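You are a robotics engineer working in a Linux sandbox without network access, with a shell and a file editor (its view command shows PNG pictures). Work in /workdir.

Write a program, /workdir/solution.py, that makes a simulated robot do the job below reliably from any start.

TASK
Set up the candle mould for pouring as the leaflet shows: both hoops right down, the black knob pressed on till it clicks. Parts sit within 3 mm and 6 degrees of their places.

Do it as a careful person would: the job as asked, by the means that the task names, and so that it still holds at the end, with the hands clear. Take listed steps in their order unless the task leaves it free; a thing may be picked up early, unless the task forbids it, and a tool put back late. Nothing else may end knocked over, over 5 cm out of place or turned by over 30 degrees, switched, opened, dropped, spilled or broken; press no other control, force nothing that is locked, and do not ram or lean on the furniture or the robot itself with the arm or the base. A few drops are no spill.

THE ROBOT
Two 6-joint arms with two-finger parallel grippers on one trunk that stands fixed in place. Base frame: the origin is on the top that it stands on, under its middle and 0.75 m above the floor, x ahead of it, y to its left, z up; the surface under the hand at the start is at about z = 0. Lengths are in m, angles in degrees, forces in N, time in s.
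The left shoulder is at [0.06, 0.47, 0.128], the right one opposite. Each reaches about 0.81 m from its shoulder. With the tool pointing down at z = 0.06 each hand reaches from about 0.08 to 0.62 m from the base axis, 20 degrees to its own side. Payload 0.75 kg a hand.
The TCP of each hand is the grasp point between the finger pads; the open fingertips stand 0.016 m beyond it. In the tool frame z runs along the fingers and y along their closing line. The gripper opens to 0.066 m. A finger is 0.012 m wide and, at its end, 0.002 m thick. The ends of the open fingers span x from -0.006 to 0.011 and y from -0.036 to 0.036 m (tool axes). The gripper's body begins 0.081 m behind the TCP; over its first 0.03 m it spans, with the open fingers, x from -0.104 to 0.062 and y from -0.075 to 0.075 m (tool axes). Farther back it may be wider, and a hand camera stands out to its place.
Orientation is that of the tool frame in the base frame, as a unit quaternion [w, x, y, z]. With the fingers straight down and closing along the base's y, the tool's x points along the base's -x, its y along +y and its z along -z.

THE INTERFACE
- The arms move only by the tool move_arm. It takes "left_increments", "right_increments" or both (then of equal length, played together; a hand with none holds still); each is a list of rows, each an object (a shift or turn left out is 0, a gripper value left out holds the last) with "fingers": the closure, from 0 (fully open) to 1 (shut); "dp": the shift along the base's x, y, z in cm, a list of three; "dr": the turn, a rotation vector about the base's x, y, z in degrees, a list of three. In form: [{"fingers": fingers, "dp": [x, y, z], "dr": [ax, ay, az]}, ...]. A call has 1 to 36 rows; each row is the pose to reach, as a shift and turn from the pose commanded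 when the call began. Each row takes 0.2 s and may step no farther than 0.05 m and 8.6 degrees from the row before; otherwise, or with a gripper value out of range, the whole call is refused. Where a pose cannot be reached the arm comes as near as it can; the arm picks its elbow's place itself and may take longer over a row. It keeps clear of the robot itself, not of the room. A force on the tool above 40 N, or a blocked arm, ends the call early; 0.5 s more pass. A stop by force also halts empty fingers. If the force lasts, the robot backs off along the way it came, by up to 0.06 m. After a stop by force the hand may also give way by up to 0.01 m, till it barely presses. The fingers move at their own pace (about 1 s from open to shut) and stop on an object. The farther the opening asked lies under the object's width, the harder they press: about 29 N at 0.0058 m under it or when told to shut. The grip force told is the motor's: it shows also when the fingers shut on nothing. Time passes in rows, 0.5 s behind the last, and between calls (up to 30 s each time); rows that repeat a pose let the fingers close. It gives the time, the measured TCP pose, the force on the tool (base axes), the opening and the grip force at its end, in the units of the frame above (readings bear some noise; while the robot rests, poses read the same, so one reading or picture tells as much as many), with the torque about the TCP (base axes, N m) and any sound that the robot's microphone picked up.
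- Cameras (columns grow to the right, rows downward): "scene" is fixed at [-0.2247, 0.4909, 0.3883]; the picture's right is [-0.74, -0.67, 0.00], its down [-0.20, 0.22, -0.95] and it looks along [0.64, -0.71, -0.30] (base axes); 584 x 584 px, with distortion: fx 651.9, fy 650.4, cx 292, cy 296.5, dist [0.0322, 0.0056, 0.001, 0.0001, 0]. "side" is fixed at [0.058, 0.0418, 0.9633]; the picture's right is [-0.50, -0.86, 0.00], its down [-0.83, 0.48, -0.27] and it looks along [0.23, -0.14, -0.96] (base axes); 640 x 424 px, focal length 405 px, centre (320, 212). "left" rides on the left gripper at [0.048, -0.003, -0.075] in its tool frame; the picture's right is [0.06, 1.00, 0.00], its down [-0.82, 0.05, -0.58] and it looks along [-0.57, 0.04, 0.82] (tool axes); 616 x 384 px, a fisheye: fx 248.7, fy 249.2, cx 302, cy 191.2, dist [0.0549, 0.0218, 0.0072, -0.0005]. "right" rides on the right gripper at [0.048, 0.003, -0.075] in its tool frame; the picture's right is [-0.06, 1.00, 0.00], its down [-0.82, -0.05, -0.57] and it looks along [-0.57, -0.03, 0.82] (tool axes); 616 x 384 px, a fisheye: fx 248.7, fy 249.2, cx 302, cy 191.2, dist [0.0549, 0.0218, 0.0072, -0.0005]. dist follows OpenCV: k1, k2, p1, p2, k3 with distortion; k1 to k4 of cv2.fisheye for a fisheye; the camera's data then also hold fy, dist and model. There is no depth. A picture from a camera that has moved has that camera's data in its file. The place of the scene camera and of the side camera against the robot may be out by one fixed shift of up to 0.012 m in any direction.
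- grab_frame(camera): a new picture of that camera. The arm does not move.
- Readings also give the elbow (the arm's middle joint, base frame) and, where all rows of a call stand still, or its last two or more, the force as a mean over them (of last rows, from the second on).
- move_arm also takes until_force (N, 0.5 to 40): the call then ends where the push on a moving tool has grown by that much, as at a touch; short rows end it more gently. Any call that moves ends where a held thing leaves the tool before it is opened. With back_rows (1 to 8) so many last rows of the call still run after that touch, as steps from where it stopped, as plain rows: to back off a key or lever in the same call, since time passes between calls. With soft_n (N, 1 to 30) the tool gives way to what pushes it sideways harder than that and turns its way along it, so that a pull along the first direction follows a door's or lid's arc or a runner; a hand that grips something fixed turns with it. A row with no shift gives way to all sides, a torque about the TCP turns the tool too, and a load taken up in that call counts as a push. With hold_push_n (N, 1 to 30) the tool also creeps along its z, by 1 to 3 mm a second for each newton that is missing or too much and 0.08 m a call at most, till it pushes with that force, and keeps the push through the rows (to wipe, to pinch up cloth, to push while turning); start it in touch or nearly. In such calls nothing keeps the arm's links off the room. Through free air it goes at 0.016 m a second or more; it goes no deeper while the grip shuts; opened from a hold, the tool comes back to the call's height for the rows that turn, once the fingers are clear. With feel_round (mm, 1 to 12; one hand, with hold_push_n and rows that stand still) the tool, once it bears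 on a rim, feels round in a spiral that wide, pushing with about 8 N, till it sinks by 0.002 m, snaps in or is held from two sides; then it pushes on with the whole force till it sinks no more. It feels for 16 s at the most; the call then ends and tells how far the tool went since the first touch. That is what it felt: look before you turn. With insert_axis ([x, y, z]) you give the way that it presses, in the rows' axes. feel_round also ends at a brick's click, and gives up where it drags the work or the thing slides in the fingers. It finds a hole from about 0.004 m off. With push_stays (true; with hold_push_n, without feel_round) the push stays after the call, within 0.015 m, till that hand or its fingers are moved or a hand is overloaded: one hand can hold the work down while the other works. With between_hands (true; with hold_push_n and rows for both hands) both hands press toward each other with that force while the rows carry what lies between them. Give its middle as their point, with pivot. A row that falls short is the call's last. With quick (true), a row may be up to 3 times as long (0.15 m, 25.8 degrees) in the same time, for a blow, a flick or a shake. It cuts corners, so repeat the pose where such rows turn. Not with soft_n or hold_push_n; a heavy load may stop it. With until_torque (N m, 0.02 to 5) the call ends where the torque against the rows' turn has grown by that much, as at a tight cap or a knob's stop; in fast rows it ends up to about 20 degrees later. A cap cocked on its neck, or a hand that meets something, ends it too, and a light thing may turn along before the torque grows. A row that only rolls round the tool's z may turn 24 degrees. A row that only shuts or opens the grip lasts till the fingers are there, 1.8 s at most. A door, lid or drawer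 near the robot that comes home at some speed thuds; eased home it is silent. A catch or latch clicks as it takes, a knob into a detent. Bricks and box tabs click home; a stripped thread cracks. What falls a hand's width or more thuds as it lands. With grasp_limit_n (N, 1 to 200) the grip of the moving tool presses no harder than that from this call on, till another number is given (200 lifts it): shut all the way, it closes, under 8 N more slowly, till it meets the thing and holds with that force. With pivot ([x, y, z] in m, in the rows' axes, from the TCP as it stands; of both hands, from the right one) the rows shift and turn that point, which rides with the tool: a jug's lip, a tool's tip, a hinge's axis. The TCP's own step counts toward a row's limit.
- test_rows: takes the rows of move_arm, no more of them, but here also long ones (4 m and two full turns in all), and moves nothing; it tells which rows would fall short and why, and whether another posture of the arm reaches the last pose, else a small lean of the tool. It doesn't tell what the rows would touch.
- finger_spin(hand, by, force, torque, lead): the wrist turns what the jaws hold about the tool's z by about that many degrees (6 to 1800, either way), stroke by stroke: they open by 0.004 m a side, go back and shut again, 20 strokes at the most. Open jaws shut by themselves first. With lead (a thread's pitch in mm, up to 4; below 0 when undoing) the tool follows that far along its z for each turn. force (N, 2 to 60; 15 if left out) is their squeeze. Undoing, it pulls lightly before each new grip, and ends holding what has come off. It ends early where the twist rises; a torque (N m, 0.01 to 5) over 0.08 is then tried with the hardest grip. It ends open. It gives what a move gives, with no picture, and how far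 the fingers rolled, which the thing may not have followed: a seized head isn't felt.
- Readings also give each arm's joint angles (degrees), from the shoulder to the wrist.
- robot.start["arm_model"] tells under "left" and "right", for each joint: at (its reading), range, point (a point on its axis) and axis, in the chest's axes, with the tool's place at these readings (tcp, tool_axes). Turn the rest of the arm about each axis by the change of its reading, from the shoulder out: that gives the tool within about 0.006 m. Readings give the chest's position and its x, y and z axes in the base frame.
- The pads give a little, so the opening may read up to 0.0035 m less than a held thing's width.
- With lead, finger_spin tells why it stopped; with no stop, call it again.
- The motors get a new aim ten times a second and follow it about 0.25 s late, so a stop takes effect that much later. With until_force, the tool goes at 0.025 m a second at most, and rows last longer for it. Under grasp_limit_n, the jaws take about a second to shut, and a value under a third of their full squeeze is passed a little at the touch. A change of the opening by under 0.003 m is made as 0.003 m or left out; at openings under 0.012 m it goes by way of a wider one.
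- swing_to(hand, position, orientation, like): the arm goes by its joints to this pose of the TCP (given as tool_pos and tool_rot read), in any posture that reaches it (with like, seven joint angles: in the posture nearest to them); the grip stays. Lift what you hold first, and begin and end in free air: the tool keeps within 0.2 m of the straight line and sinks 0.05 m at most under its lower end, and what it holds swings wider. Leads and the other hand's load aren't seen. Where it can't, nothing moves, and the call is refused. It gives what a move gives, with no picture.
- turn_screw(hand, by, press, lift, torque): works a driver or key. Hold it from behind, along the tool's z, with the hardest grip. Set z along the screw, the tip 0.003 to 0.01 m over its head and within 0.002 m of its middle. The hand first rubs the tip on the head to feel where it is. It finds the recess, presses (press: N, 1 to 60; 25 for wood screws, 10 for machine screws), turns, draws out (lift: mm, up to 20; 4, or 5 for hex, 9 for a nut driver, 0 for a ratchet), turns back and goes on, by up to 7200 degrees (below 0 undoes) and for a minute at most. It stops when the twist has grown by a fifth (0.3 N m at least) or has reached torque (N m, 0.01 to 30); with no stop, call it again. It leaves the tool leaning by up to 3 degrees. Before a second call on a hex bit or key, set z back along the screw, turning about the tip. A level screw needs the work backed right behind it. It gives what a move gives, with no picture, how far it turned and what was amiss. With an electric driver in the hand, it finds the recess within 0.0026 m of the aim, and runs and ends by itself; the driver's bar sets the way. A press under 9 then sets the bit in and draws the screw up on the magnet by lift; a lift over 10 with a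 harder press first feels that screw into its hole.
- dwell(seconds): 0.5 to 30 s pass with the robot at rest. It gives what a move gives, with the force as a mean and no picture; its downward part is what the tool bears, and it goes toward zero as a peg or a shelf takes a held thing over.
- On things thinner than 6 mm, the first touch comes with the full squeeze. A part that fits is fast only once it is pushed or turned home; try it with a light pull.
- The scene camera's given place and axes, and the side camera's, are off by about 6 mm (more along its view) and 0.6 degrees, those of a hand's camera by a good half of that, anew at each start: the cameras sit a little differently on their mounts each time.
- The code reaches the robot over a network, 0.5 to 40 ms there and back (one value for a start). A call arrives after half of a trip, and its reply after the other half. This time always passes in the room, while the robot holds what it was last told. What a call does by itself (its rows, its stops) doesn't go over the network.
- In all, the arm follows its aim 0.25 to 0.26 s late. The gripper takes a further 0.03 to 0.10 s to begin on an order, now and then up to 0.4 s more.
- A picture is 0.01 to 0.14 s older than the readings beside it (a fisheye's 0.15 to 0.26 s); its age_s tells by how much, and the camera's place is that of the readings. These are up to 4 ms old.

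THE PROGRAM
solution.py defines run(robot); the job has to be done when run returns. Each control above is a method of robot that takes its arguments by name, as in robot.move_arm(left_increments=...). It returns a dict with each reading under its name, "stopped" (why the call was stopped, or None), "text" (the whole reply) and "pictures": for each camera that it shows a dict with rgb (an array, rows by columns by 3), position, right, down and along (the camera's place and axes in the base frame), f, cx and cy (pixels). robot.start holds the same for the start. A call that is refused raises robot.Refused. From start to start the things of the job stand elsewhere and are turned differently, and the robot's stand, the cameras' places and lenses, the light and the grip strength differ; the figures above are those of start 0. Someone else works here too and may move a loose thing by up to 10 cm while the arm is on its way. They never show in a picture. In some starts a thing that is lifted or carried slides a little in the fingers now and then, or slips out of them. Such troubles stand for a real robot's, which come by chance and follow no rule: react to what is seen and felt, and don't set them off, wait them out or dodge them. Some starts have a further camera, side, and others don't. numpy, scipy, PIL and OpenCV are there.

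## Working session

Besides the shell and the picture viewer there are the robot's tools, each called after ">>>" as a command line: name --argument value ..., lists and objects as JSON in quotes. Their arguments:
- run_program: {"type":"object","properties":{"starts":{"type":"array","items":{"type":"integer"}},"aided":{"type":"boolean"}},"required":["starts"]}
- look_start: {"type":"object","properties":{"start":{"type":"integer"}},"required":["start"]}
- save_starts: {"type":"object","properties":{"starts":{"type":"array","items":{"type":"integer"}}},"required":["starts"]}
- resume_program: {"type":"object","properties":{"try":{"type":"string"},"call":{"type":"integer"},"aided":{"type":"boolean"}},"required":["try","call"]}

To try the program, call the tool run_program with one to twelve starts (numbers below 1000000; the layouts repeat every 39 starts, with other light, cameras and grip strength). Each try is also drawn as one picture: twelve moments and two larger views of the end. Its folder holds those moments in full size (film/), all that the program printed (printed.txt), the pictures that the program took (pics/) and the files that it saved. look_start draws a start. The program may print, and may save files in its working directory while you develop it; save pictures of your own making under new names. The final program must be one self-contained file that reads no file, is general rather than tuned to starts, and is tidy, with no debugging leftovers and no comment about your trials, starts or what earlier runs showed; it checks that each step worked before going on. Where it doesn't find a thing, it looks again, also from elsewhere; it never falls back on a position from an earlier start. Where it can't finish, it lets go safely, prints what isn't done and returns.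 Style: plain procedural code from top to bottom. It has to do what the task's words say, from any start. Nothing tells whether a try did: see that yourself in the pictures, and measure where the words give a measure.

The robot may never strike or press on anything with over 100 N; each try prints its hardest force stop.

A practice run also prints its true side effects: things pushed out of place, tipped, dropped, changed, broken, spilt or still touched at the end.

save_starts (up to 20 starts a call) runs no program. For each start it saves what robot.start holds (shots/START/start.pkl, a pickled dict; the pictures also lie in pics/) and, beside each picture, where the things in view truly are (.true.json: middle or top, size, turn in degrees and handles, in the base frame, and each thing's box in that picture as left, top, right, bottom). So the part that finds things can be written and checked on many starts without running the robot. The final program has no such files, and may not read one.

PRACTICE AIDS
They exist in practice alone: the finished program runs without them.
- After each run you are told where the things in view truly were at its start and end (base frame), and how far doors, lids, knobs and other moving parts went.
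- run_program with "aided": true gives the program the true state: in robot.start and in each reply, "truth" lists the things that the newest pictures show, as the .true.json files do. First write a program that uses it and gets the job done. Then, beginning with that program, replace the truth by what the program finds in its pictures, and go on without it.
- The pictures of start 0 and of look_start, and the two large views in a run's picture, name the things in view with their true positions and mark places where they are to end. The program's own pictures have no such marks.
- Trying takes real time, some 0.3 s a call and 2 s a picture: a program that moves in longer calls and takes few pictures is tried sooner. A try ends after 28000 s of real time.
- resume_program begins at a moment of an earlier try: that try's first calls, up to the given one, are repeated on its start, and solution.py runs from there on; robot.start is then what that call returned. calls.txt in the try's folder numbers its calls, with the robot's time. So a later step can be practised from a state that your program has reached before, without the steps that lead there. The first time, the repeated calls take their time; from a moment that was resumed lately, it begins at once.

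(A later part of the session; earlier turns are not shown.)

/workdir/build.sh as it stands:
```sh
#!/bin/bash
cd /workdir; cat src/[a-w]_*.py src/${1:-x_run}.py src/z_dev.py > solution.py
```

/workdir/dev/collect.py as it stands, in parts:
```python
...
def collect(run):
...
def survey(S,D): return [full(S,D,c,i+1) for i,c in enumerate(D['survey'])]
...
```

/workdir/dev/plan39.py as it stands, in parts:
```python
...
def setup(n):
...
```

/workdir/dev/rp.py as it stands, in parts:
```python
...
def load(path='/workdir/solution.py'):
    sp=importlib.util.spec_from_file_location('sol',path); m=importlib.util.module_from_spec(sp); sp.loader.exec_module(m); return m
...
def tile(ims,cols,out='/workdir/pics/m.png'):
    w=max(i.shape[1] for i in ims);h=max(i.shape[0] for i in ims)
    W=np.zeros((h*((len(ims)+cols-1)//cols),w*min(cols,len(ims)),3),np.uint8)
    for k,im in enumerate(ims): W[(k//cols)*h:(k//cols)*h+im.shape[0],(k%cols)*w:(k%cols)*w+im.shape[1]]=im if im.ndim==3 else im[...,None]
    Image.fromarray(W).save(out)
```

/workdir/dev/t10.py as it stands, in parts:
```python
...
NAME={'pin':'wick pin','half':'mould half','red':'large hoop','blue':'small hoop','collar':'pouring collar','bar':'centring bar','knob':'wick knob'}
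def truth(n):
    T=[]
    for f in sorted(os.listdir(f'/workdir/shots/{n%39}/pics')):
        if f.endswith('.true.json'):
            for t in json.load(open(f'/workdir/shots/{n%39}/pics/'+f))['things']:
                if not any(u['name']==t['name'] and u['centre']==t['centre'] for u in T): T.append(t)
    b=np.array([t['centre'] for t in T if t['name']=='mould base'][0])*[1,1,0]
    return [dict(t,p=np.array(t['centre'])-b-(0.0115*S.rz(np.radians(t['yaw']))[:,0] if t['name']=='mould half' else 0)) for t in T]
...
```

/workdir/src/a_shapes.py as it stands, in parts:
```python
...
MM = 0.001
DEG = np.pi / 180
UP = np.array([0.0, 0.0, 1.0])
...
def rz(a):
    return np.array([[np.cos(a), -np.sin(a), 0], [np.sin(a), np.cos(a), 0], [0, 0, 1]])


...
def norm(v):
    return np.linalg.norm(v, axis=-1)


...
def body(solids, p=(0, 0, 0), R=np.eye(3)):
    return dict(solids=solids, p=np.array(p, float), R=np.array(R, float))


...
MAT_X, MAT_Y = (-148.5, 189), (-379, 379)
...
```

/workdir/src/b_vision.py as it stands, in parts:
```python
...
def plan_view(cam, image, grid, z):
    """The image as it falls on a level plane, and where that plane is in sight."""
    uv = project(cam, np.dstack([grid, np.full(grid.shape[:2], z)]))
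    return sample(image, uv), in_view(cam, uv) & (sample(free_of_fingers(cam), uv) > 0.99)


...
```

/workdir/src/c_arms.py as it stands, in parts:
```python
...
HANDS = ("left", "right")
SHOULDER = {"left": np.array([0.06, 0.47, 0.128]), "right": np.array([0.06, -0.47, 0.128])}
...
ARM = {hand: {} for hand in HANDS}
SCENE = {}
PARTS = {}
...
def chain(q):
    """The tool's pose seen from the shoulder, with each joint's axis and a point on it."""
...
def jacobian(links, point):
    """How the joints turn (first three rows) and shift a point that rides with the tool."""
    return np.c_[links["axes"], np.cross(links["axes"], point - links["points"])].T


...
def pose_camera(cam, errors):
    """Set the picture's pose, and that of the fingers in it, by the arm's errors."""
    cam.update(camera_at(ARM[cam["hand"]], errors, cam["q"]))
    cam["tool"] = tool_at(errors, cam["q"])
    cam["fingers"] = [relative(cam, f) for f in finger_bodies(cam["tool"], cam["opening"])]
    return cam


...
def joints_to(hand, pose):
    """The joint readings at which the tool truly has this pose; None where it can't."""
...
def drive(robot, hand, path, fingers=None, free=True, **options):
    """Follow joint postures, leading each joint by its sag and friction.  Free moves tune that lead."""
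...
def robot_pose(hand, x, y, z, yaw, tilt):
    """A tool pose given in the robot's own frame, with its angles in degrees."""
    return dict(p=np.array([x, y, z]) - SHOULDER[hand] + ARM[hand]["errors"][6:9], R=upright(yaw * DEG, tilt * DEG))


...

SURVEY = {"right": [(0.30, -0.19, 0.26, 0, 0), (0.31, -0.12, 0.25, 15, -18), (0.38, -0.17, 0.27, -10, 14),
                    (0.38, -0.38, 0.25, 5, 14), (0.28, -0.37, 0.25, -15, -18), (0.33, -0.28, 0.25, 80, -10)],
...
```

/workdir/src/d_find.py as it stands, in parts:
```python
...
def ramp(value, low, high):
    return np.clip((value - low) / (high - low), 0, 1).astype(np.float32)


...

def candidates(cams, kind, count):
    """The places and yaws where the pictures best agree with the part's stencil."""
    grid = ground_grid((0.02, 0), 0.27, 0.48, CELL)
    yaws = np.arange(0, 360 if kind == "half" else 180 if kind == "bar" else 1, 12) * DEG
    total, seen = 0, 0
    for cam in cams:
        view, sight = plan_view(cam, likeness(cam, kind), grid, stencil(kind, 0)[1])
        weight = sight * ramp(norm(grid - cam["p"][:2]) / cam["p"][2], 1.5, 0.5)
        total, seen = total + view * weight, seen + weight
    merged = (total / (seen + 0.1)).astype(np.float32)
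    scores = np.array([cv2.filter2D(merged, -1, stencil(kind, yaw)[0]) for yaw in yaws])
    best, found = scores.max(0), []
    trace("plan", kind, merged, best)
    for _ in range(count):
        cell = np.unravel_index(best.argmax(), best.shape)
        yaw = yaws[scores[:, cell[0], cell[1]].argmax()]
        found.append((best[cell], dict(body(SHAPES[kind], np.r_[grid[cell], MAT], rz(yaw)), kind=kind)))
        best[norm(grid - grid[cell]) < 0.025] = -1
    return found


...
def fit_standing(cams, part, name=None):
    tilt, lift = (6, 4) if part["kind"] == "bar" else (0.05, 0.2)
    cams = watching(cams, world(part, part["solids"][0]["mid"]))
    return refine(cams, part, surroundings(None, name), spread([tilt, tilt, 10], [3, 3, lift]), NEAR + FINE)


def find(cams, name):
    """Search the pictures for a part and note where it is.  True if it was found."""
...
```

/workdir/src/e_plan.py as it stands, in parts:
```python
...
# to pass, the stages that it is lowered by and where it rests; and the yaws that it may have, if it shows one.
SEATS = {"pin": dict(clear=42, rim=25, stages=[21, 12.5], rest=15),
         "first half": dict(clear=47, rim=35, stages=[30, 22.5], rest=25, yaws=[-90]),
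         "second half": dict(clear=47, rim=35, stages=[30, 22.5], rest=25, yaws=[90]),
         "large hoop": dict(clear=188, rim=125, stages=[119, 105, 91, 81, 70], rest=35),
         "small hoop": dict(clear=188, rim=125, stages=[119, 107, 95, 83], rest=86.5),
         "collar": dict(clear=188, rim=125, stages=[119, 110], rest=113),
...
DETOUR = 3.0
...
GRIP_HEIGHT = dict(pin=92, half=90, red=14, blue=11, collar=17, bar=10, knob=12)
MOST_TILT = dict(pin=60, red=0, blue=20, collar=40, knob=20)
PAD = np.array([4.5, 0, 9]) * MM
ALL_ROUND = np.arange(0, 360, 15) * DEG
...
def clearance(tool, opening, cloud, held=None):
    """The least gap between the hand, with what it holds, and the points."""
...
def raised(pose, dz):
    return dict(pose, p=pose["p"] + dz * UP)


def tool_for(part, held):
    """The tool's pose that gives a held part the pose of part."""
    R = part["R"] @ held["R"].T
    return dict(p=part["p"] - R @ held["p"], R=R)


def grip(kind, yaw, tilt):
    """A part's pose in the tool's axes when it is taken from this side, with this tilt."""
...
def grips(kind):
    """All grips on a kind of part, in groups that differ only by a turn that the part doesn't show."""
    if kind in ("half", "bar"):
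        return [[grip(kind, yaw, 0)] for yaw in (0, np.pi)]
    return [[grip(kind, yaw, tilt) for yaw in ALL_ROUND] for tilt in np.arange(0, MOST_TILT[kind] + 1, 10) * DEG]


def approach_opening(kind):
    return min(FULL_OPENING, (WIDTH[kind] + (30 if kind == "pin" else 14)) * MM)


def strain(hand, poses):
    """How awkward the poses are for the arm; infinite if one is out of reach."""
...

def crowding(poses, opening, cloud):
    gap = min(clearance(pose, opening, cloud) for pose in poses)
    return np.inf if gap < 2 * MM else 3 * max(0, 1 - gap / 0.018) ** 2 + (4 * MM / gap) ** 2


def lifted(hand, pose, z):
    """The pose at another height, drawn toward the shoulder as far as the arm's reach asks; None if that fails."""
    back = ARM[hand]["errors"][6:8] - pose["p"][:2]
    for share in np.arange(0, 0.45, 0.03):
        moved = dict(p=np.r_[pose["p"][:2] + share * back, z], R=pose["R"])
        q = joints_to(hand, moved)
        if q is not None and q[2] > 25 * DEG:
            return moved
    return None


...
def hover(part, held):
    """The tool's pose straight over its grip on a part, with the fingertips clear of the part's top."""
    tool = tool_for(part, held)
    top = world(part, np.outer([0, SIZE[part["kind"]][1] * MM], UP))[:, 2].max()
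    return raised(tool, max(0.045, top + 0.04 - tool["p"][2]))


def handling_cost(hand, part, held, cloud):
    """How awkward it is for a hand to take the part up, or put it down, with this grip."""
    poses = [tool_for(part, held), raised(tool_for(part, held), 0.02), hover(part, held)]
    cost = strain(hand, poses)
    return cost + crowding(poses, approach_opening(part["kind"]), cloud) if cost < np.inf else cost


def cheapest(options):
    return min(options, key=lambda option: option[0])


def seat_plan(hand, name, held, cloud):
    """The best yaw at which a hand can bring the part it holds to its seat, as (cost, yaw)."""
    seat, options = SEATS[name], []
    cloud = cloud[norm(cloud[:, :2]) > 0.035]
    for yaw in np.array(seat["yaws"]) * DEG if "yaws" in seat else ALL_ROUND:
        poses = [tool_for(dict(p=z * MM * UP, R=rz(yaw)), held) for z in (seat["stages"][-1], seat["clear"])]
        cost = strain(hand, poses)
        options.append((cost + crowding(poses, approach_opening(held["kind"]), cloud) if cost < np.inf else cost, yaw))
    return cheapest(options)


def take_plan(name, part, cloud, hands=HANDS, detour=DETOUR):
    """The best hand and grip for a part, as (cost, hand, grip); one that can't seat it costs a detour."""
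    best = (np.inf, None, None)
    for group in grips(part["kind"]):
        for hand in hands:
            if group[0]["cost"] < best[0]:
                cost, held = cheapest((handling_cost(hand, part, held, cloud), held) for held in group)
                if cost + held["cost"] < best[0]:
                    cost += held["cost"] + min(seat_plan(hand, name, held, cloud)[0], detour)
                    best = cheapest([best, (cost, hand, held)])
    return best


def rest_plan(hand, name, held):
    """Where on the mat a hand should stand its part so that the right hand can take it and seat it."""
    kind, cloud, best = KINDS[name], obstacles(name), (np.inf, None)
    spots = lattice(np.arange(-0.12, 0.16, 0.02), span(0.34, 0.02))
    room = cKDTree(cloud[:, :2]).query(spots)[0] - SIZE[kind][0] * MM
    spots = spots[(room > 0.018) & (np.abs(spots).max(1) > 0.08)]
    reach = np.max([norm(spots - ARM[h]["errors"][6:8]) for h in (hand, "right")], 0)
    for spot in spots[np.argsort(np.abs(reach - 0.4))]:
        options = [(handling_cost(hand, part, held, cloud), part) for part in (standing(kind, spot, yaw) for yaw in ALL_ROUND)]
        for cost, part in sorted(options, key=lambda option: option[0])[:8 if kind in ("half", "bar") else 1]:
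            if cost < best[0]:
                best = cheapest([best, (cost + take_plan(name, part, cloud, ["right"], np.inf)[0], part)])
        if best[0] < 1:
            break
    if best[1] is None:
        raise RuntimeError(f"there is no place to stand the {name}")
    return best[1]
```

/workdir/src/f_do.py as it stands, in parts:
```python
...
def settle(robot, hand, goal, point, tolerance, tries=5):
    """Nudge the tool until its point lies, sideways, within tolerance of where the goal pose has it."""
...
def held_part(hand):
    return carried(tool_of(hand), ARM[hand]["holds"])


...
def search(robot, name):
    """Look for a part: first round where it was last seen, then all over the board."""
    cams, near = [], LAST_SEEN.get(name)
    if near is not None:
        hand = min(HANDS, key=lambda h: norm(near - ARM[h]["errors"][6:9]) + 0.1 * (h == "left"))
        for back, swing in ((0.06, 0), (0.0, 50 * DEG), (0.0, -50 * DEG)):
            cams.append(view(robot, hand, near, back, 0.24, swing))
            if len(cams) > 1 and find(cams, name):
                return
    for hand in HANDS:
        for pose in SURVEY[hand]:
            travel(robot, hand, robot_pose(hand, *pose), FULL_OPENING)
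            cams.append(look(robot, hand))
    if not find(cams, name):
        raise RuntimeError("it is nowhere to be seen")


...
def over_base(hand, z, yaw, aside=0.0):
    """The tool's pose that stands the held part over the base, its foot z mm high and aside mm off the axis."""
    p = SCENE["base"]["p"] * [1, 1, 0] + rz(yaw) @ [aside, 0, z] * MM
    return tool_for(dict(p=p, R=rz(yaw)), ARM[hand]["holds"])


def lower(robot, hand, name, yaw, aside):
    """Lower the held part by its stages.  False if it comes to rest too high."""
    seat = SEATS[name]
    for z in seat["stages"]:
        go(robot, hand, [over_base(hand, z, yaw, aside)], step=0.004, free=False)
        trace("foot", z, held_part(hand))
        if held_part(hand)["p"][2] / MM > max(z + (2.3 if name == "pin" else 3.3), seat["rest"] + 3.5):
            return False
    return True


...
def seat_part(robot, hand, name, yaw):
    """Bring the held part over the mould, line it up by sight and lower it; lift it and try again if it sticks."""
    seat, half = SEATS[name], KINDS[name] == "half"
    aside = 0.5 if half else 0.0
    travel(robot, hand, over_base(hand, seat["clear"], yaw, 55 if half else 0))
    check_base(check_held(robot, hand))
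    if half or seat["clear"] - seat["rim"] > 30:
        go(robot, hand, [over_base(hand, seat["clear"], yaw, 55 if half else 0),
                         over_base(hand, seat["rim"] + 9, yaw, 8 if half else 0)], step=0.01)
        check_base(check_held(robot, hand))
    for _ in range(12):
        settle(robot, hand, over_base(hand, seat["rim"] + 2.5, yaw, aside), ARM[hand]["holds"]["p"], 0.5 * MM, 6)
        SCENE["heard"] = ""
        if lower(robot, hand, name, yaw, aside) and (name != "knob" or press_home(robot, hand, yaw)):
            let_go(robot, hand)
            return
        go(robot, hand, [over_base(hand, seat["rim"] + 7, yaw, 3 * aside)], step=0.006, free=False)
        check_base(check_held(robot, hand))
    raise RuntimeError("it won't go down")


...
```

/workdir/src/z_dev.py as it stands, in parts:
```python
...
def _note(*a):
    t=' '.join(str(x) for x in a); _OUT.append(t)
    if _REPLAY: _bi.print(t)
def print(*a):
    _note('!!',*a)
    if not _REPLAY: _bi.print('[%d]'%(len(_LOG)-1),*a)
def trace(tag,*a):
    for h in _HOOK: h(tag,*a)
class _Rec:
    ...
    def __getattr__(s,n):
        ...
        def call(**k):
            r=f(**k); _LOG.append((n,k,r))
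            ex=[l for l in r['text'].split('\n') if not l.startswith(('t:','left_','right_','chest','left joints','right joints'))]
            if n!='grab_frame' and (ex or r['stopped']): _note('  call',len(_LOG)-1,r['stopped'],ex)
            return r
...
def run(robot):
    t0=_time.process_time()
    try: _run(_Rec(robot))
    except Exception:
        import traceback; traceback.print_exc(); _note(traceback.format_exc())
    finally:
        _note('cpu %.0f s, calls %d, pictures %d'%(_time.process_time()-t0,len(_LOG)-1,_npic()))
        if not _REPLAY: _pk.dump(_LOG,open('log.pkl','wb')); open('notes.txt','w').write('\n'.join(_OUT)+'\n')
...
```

View /workdir/pics/m.png

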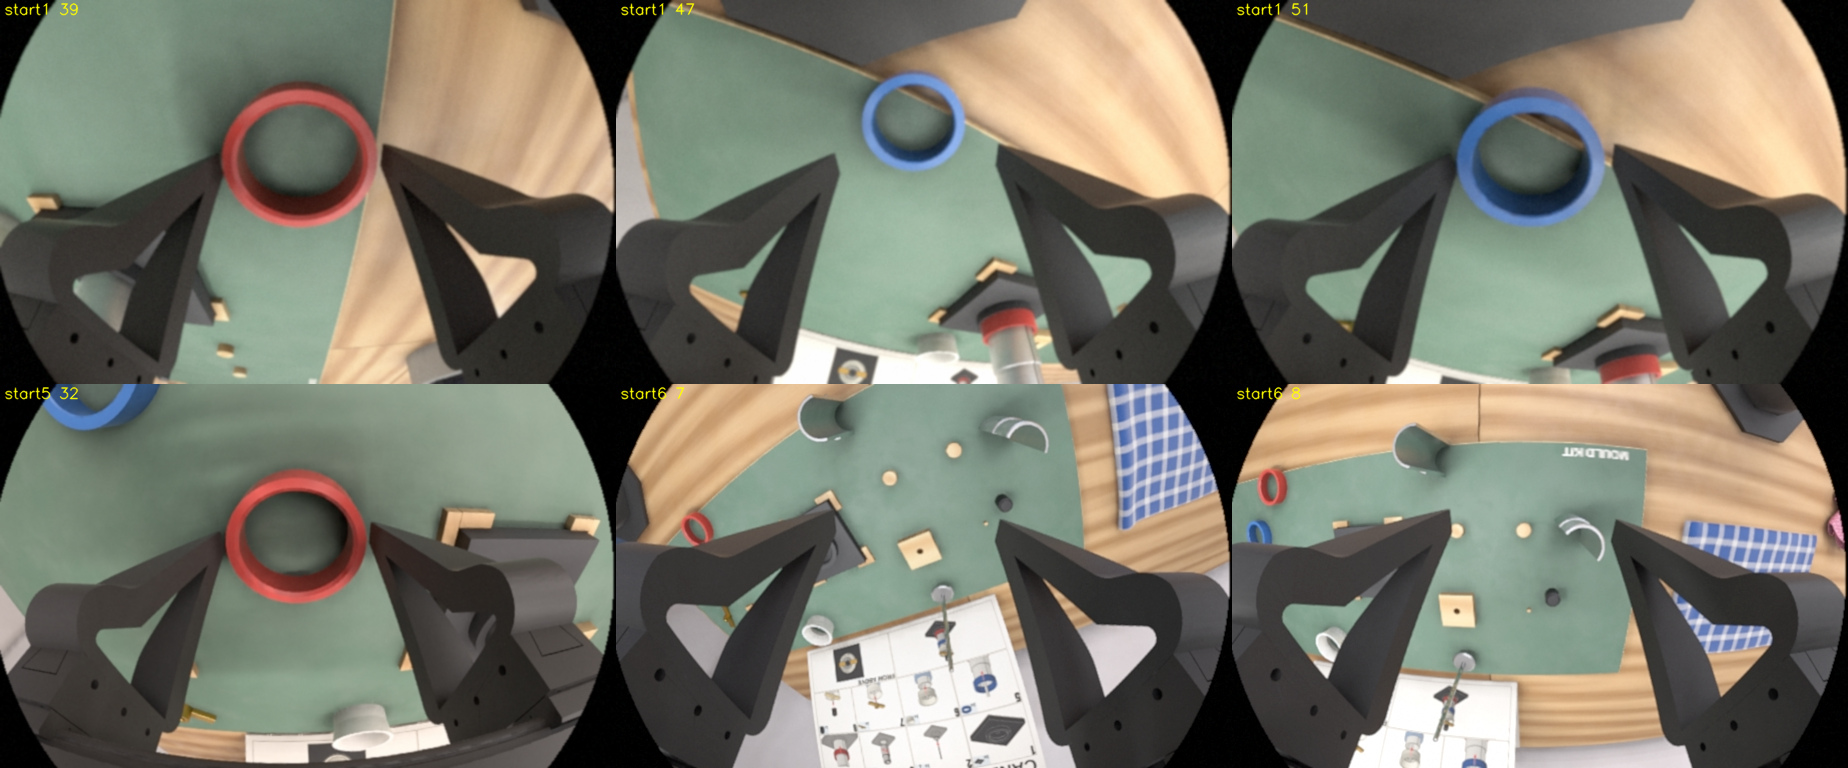

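```bash
cd /workdir/dev && cat > t11.py <<'EOF'
from collect import *
from t10 import truth,NAME
S=load(); S._HOOK[:]=[]; ims=[]
for run in sys.argv[1:]:
    D=collect(run); cams=survey(S,D); T=truth(int(run.split('start')[1])); S.PARTS.clear(); S.SCENE.update(board=S.body(S.BOARD),base=S.body(S.BASE))
    for h in S.HANDS: S.ARM[h]['holds']=None
    print(run)
    for kind in ['half']:
        S._HOOK[:]=[lambda tag,*a: ims.append((np.clip(a[1],0,1)*255).astype(np.uint8)[::-1,::-1]) if tag=='plan' else 0]
        out=''
        for sc,b in S.candidates(cams,kind,4 if kind=='half' else 3):
            f=S.fit_standing(cams,b); t=min((t for t in T if t['name']==NAME[kind]),key=lambda t:S.norm(t['p'][:2]-f['p'][:2]))
            d=(f['p']-t['p'])[:2]*1e3
            out+=f" | {sc:.2f} fit {f['fit']:.2f}/{f['support']:.0f} "+(f"{d[0]:.1f},{d[1]:.1f}" if S.norm(d)<15 else 'FALSE')+(f" yaw {(np.degrees(np.arctan2(f['R'][1,0],f['R'][0,0]))-t['yaw']+90)%180-90:.1f}" if kind in('half','bar') and S.norm(d)<15 else '')
        print(f'{kind:7}',out)
tile(ims,2)
EOF
python3 t11.py 015_start{6,1,5,23}
```

```text
015_start6
half     | 0.75 fit 0.53/295 -0.1,0.2 yaw -0.0 | 0.50 fit 0.18/51 FALSE | 0.47 fit 0.18/45 FALSE | 0.46 fit 0.19/41 FALSE
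015_start1
half     | 0.74 fit 0.50/286 -0.5,-0.4 yaw 0.8 | 0.42 fit 0.11/67 FALSE | 0.41 fit 0.18/73 FALSE | 0.39 fit 0.12/60 FALSE
015_start5
half     | 0.71 fit 0.55/290 -0.7,0.6 yaw 0.0 | 0.68 fit 0.45/222 -0.6,-0.9 yaw -0.8 | 0.51 fit 0.22/50 FALSE | 0.49 fit 0.18/40 FALSE
015_start23
half     | 0.74 fit 0.43/195 0.0,0.4 yaw 0.8 | 0.70 fit 0.45/239 -0.1,0.9 yaw 0.8 | 0.45 fit 0.20/51 FALSE | 0.44 fit 0.20/55 FALSE
```

View /workdir/pics/m.png

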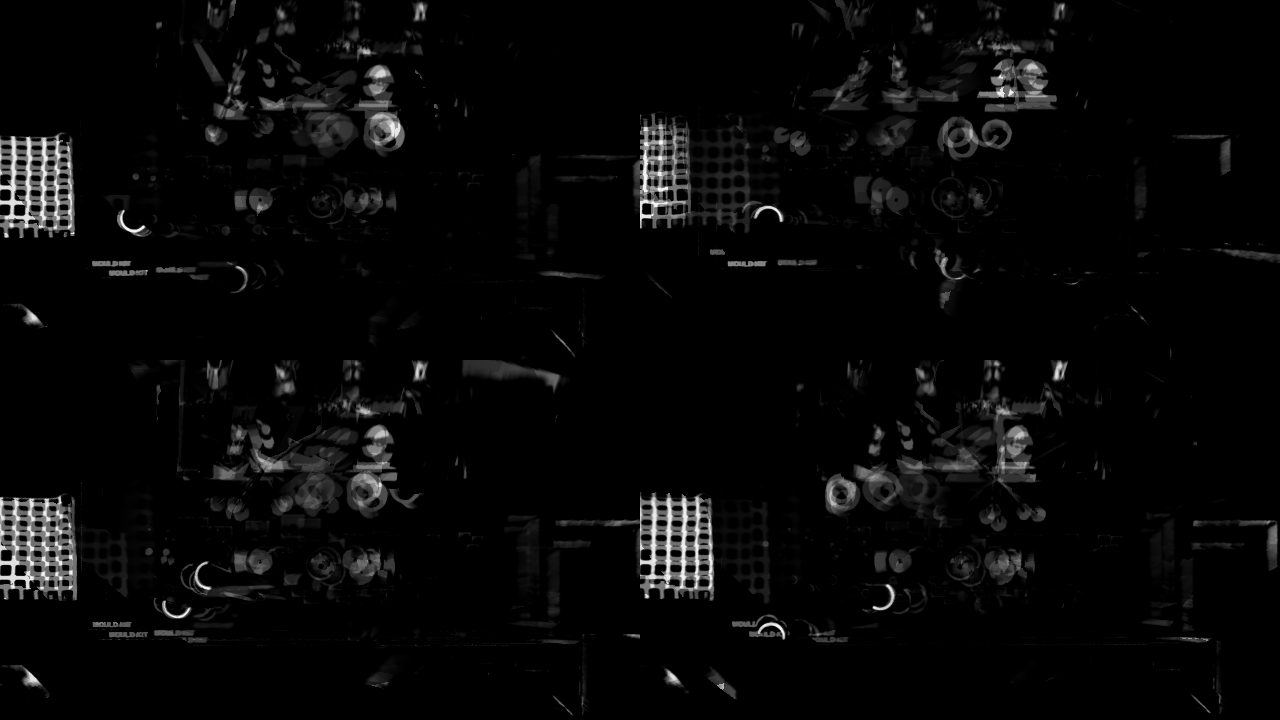

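```bash
cd /workdir/dev && cat > cover.py <<'EOF'
from collect import *
import plan39 as P
S=P.S; P.setup(0)
for h in S.HANDS: S.ARM[h]['errors'][6:9]=S.SHOULDER[h]
def cams(SV):
    out=[]
    for h in SV:
        for p in SV[h]:
            pose=S.robot_pose(h,*p); q=S.joints_to(h,pose); print(h,p,None if q is None else (q/S.DEG).round(),'%.2f'%S.strain(h,[pose]))
            out.append(S.pose_camera(dict(S.ARM[h]['lens'],hand=h,q=q,opening=.066,green=np.zeros((384,616),np.float32)),S.ARM[h]['errors']))
    return out
SV={"right": [(0.30, -0.19, 0.26, 0, 0), (0.26, -0.13, 0.25, 15, -20), (0.38, -0.15, 0.27, -5, 14),
                    (0.38, -0.38, 0.25, 5, 14), (0.25, -0.33, 0.25, -10, -20), (0.33, -0.28, 0.25, 80, -10)],
          "left": [(0.31, 0.04, 0.25, -25, 0), (0.23, 0.04, 0.24, -10, -16), (0.25, 0.17, 0.24, 5, -20), (0.38, 0.12, 0.25, 10, 14),
                   (0.33, 0.16, 0.24, -85, -5)]}
C=cams(SV)
grid=np.stack(np.meshgrid(np.arange(.55,.13,-.04),np.arange(.26,-.52,-.04),indexing='ij'),-1)
for z in (.109,.02):
    tot=0
    for c in C:
        v,s=S.plan_view(c,c['green'],grid,z); tot=tot+s*S.ramp(S.norm(grid-c['p'][:2])/(c['p'][2]-z),1.5,.5)
    print(z); print('\n'.join('%.2f '%grid[i,0,0]+' '.join('%3.1f'%x for x in r) for i,r in enumerate(tot)))
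EOF
python3 cover.py
```

```text
right (0.3, -0.19, 0.26, 0, 0) [49.  2. 81.  0. 97. 49.] 0.06
right (0.26, -0.13, 0.25, 15, -20) [ 53.  18.  64.  13. 113.  42.] 0.13
right (0.38, -0.15, 0.27, -5, 14) [ 50.  14.  65. -11.  93.  54.] 0.14
right (0.38, -0.38, 0.25, 5, 14) [ 18. -14. 102.  -3.  78.  13.] 0.01
right (0.25, -0.33, 0.25, -10, -20) [ 26. -14. 103.  12. 107.  38.] 0.11
right (0.33, -0.28, 0.25, 80, -10) [ 39.  -1.  87.  -7. 101. -42.] 0.07
left (0.31, 0.04, 0.25, -25, 0) [-60.  34.  35.   0. 111. -35.] 0.67
left (0.23, 0.04, 0.24, -10, -16) [-63.  30.  45. -14. 114. -58.] 0.18
left (0.25, 0.17, 0.24, 5, -20) [-49.   6.  82. -16. 103. -56.] 0.21
left (0.38, 0.12, 0.25, 10, 14) [-53.  19.  61.  12.  93. -61.] 0.17
left (0.33, 0.16, 0.24, -85, -5) [-50.  13.  70.   3. 100.  35.] 0.03
0.109
0.55 0.5 0.6 0.7 0.7 0.3 0.2 0.2 0.2 0.2 0.7 0.8 0.7 0.7 0.5 0.9 0.9 0.9 0.7 0.3 0.0
0.51 0.7 1.2 1.3 1.3 0.9 0.9 0.6 0.6 0.8 1.7 1.3 1.3 1.2 0.6 1.6 1.4 1.4 1.3 0.1 0.1
0.47 1.2 1.4 1.8 1.4 1.5 1.7 2.2 2.5 2.4 2.7 2.6 1.8 1.7 0.9 1.7 2.4 2.2 1.8 0.3 0.7
0.43 2.2 2.7 2.9 2.0 2.2 3.5 3.5 3.4 3.3 3.7 3.6 3.4 3.0 2.7 3.1 3.0 2.8 1.6 1.3 1.0
0.39 1.7 3.1 3.4 3.6 3.7 3.8 4.3 4.3 4.1 3.8 3.6 4.0 3.5 4.2 3.5 3.4 3.1 1.9 1.6 0.8
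0.35 2.0 3.5 3.8 3.9 4.8 3.5 2.9 3.8 2.2 1.7 4.0 4.4 3.7 4.7 3.7 3.6 3.9 2.6 2.0 0.9
0.31 2.2 3.6 2.9 3.0 3.1 3.2 3.2 3.4 3.6 3.1 2.8 2.9 2.0 2.0 3.7 3.9 2.4 1.6 0.3 0.1
0.27 0.4 2.6 2.0 3.0 2.2 3.2 3.2 4.1 4.2 4.1 4.0 4.1 1.2 2.9 3.7 3.4 2.0 0.7 0.3 0.1
0.23 0.5 2.7 2.8 3.0 2.0 2.4 3.4 3.7 2.8 3.5 3.4 3.3 3.2 4.0 3.8 3.4 2.1 0.7 0.3 0.0
0.19 1.5 2.5 2.8 3.1 2.5 2.6 2.6 2.7 3.6 3.3 2.9 2.7 2.5 2.9 2.6 2.5 2.0 1.2 0.9 0.7
0.15 1.4 2.3 2.6 2.8 2.9 2.5 2.5 2.4 2.6 3.1 2.7 2.5 2.8 2.6 2.4 2.2 1.3 1.1 0.8 0.6
0.02
0.55 1.7 1.9 2.4 2.7 2.2 3.0 2.5 2.3 3.4 2.9 2.9 2.5 2.6 1.8 2.4 2.4 1.9 1.8 1.7 0.4
0.51 2.6 2.4 2.9 3.4 2.8 3.8 3.4 3.7 4.8 4.8 4.1 3.8 3.2 2.1 3.6 3.5 2.8 2.6 2.3 1.4
0.47 3.1 3.4 3.0 3.7 3.4 4.5 4.8 5.0 5.0 5.7 5.6 5.4 4.2 3.3 4.2 3.4 3.3 3.0 2.7 1.6
0.43 3.4 3.9 4.3 5.0 5.3 6.0 5.5 5.7 5.7 6.5 6.3 5.1 4.9 4.6 4.6 3.6 3.5 3.3 2.2 1.9
0.39 3.5 3.9 4.6 5.8 6.1 6.4 6.7 6.3 6.2 7.1 5.5 5.4 4.9 5.0 3.9 3.8 3.7 3.5 2.8 2.7
0.35 3.8 4.1 4.3 5.4 4.8 4.2 5.4 5.4 5.6 4.7 4.0 4.0 5.0 5.0 5.0 3.8 3.5 2.8 2.4 2.1
0.31 3.9 3.1 3.3 3.5 4.9 4.3 4.5 5.8 5.9 4.8 4.6 3.6 3.3 3.1 3.0 4.7 4.3 2.9 2.5 1.2
0.27 1.8 3.1 3.3 3.5 4.9 4.3 4.5 5.7 5.7 5.7 5.5 4.3 3.9 4.6 4.3 4.0 3.7 2.3 1.1 0.8
0.23 1.8 2.9 3.3 3.5 2.9 4.3 4.6 5.6 5.6 4.8 4.6 4.3 3.9 5.1 4.7 4.3 3.8 2.3 1.1 0.8
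0.19 2.0 3.3 3.5 3.6 4.0 3.2 3.4 3.4 4.4 4.3 4.4 4.0 3.5 4.0 3.6 3.2 3.7 2.3 2.1 1.7
0.15 2.0 3.2 3.4 3.5 3.5 3.1 3.3 3.3 3.3 4.2 4.0 3.7 4.2 3.8 3.5 3.1 1.8 1.5 1.4 1.2
```

```bash
cd /workdir && python3 - <<'EOF'
import re
s=open('src/c_arms.py').read()
a=s.index('SURVEY = {'); b=s.index('PARK = ')
s=s[:a]+'''SURVEY = {"right": [(0.30, -0.19, 0.26, 0, 0), (0.26, -0.13, 0.25, 15, -20), (0.38, -0.15, 0.27, -5, 14),
                    (0.38, -0.38, 0.25, 5, 14), (0.25, -0.33, 0.25, -10, -20), (0.33, -0.28, 0.25, 80, -10)],
          "left": [(0.31, 0.06, 0.25, -25, 0), (0.23, 0.04, 0.24, -10, -16), (0.25, 0.17, 0.24, 5, -20),
                   (0.38, 0.12, 0.25, 10, 14), (0.33, 0.16, 0.24, -85, -5)]}
'''+s[b:]
open('src/c_arms.py','w').write(s)

s=open('src/d_find.py').read()
s=s.replace('''    best, found = scores.max(0), []
''','''    best, found = scores.max(0) * on_mat(grid, 0.01), []
''')
s=s.replace('''def candidates(cams''','''def on_mat(spots, margin):
    low, high = np.array([MAT_X, MAT_Y]).T * MM
    return ((spots > low - margin) & (spots < high + margin)).all(-1)


def candidates(cams''')
s=s.replace('''    tilt, lift = (6, 4) if part["kind"] == "bar" else (0.05, 0.2)
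''','''    tilt, lift = (6, 4) if part["kind"] == "bar" else (0.05, 0.2) if len(cams) > 1 else (0.3, 1.0)
''')
open('src/d_find.py','w').write(s)

s=open('src/e_plan.py').read()
a=s.index('def seat_plan'); b=s.index('def rest_plan')
s=s[:a]+'''def seat_plan(hand, name, held, cloud):
    """The best yaw at which a hand can bring the part it holds to its seat, as (cost, yaw).  Only the right can."""
    seat, options = SEATS[name], [(np.inf, 0)]
    cloud = cloud[norm(cloud[:, :2]) > 0.035]
    if hand == "right" and -held["R"][2, 2] > np.cos((MOST_TILT[held["kind"]] + 8) * DEG):
        for yaw in np.array(seat["yaws"]) * DEG if "yaws" in seat else ALL_ROUND:
            poses = [tool_for(dict(p=z * MM * UP, R=rz(yaw)), held) for z in (seat["stages"][-1], seat["clear"])]
            options.append((pose_cost(hand, poses, held["kind"], cloud), yaw))
    return cheapest(options)


def take_plan(name, part, cloud, hands=HANDS, detour=DETOUR):
    """The best hand and grip for a part, as (cost, hand, grip); one that can't seat it costs a detour."""
    best = (np.inf, None, None)
    for group in grips(part["kind"]):
        for hand in hands:
            if group[0]["cost"] < best[0]:
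                cost, held = cheapest((handling_cost(hand, part, held, cloud), held) for held in group)
                if cost + held["cost"] < best[0]:
                    cost += held["cost"] + min(seat_plan(hand, name, held, cloud)[0], detour)
                    best = cheapest([best, (cost, hand, held)])
    return best


'''+s[b:]
a=s.index('def handling_cost'); b=s.index('def cheapest')
s=s[:a]+'''def handling_cost(hand, part, held, cloud):
    """How awkward it is for a hand to take the part up, or put it down, with this grip."""
    tool = tool_for(part, held)
    return pose_cost(hand, [tool, raised(tool, 0.02), hover(part, held)], part["kind"], cloud)


'''+s[b:]
a=s.index('def crowding'); b=s.index('def lifted')
s=s[:a]+'''def pose_cost(hand, poses, kind, cloud):
    """How awkward and how crowded the poses are for a hand that is open for a part of this kind."""
    cost = strain(hand, poses)
    gap = min(clearance(pose, approach_opening(kind), cloud) for pose in poses) if cost < np.inf else 0
    return cost + 3 * max(0, 1 - gap / 0.018) ** 2 + (4 * MM / gap) ** 2 if gap > 1.5 * MM else np.inf


'''+s[b:]
s=s.replace('MOST_TILT = dict(pin=60, red=0, blue=20, collar=40, knob=20)','MOST_TILT = dict(pin=30, half=10, red=10, blue=20, collar=40, bar=10, knob=20)')
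s=s.replace('''for tilt in np.arange(0, MOST_TILT[kind] + 1, 10) * DEG]''','''for tilt in np.arange(0, 41, 10) * DEG]''')
open('src/e_plan.py','w').write(s)

s=open('src/f_do.py').read()
s=s.replace('''def lower(robot, hand, name, yaw, aside):''','''def dip(robot, hand, yaw):
    """Dip the pin's spigot into its hole with the shoulder alone, so that no other joint jerks it aside."""
    arm = ARM[hand]
    way = jacobian(chain(arm["q"] + arm["errors"][:6]), held_part(hand)["p"] - arm["errors"][6:9])[3:, 1]
    start = over_base(hand, SEATS["pin"]["rim"], yaw)
    settle(robot, hand, dict(start, p=start["p"] + 2.5 * MM * way / way[2]), arm["holds"]["p"], 0.45 * MM, 8)
    swing = (SEATS["pin"]["rim"] * MM - 4 * MM - held_part(hand)["p"][2]) / way[2]
    drive(robot, hand, [arm["q"] + [0, share * swing, 0, 0, 0, 0] for share in (0.4, 0.7, 1)], free=False)
    trace("foot", "dip", held_part(hand))
    return held_part(hand)["p"][2] / MM < SEATS["pin"]["rim"] - 1.7


def lower(robot, hand, name, yaw, aside):''')
s=s.replace('''    seat = SEATS[name]
    for z in seat["stages"]:''','''    seat = SEATS[name]
    if name != "pin":
        settle(robot, hand, over_base(hand, seat["rim"] + 2.5, yaw, aside), ARM[hand]["holds"]["p"], 0.6 * MM)
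    elif not dip(robot, hand, yaw):
        return False
    for z in seat["stages"]:''')
s=s.replace('max(z + (2.3 if name == "pin" else 3.3), seat["rest"] + 3.5)','max(z, seat["rest"]) + 3.4')
s=s.replace('''        settle(robot, hand, over_base(hand, seat["rim"] + 2.5, yaw, aside), ARM[hand]["holds"]["p"], 0.5 * MM, 6)
        SCENE["heard"] = ""''','''        SCENE["heard"] = ""''')
s=s.replace('''    if not find(cams, name):
        raise RuntimeError("it is nowhere to be seen")''','''    if not find(cams, name):
        raise LookupError("it is nowhere to be seen")''')
open('src/f_do.py','w').write(s)
s=open('src/e_plan.py').read()
s=s.replace('stages=[21, 12.5]','stages=[12.5]')
open('src/e_plan.py','w').write(s)
s=open('src/z_dev.py').read()
s=s.replace("_note('  call',len(_LOG)-1,r['stopped'],ex)","_note('  call',len(_LOG)-1,ex)")
s=s.replace("_bi.print('[%d]'%(len(_LOG)-1),*a)","_bi.print('[%d]'%(len(_LOG)-1),' '.join(map(str,a)).replace('the commanded pose is now the measured one','')[:110])")
s=s.replace("import traceback; traceback.print_exc(); _note(traceback.format_exc())","import traceback; _note(traceback.format_exc()); print(traceback.format_exc().strip().split('\\n')[-1])")
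open('src/z_dev.py','w').write(s)
EOF
./build.sh; cd dev; OMP_NUM_THREADS=1 python3 plan39.py 6 7 8 10 13 18 21 24 26 38 37 2>&1 | tail -40
```

```text
 6 | L40(1.4)v R | R | L R | R | R | R | R | L R 5s
 7 | L20(1.0)v R10 | R | R | R | R | R | R | L R 7s
 8 | L20(0.9)v R | L R | R | R | R | R20(0.8) | R | L R 6s
10 | R30(3.0)v | R | L R | R | R | R | R | L R 4s
13 | L20(0.7)v R | R(0.7) | R | R | R | R | R | L R 4s
18 | R30(1.1)v | L R | R | R | R | R30(1.2) | R | L R 8s
21 | L30(1.1)v R | L R | R | R | R | R | R | L R 6s
24 | L10 R | L R | R | R | R | R40(1.9) | R | L R 6s
26 | L40(1.4)v R | R | R | R | R | R | R | L R 6s
38 | L10 R | R(1.5) | L R | R | R | R | R | L R 4s
37 | R10 | L R | L R | R | R | R10 | NONE | L R 4s
```

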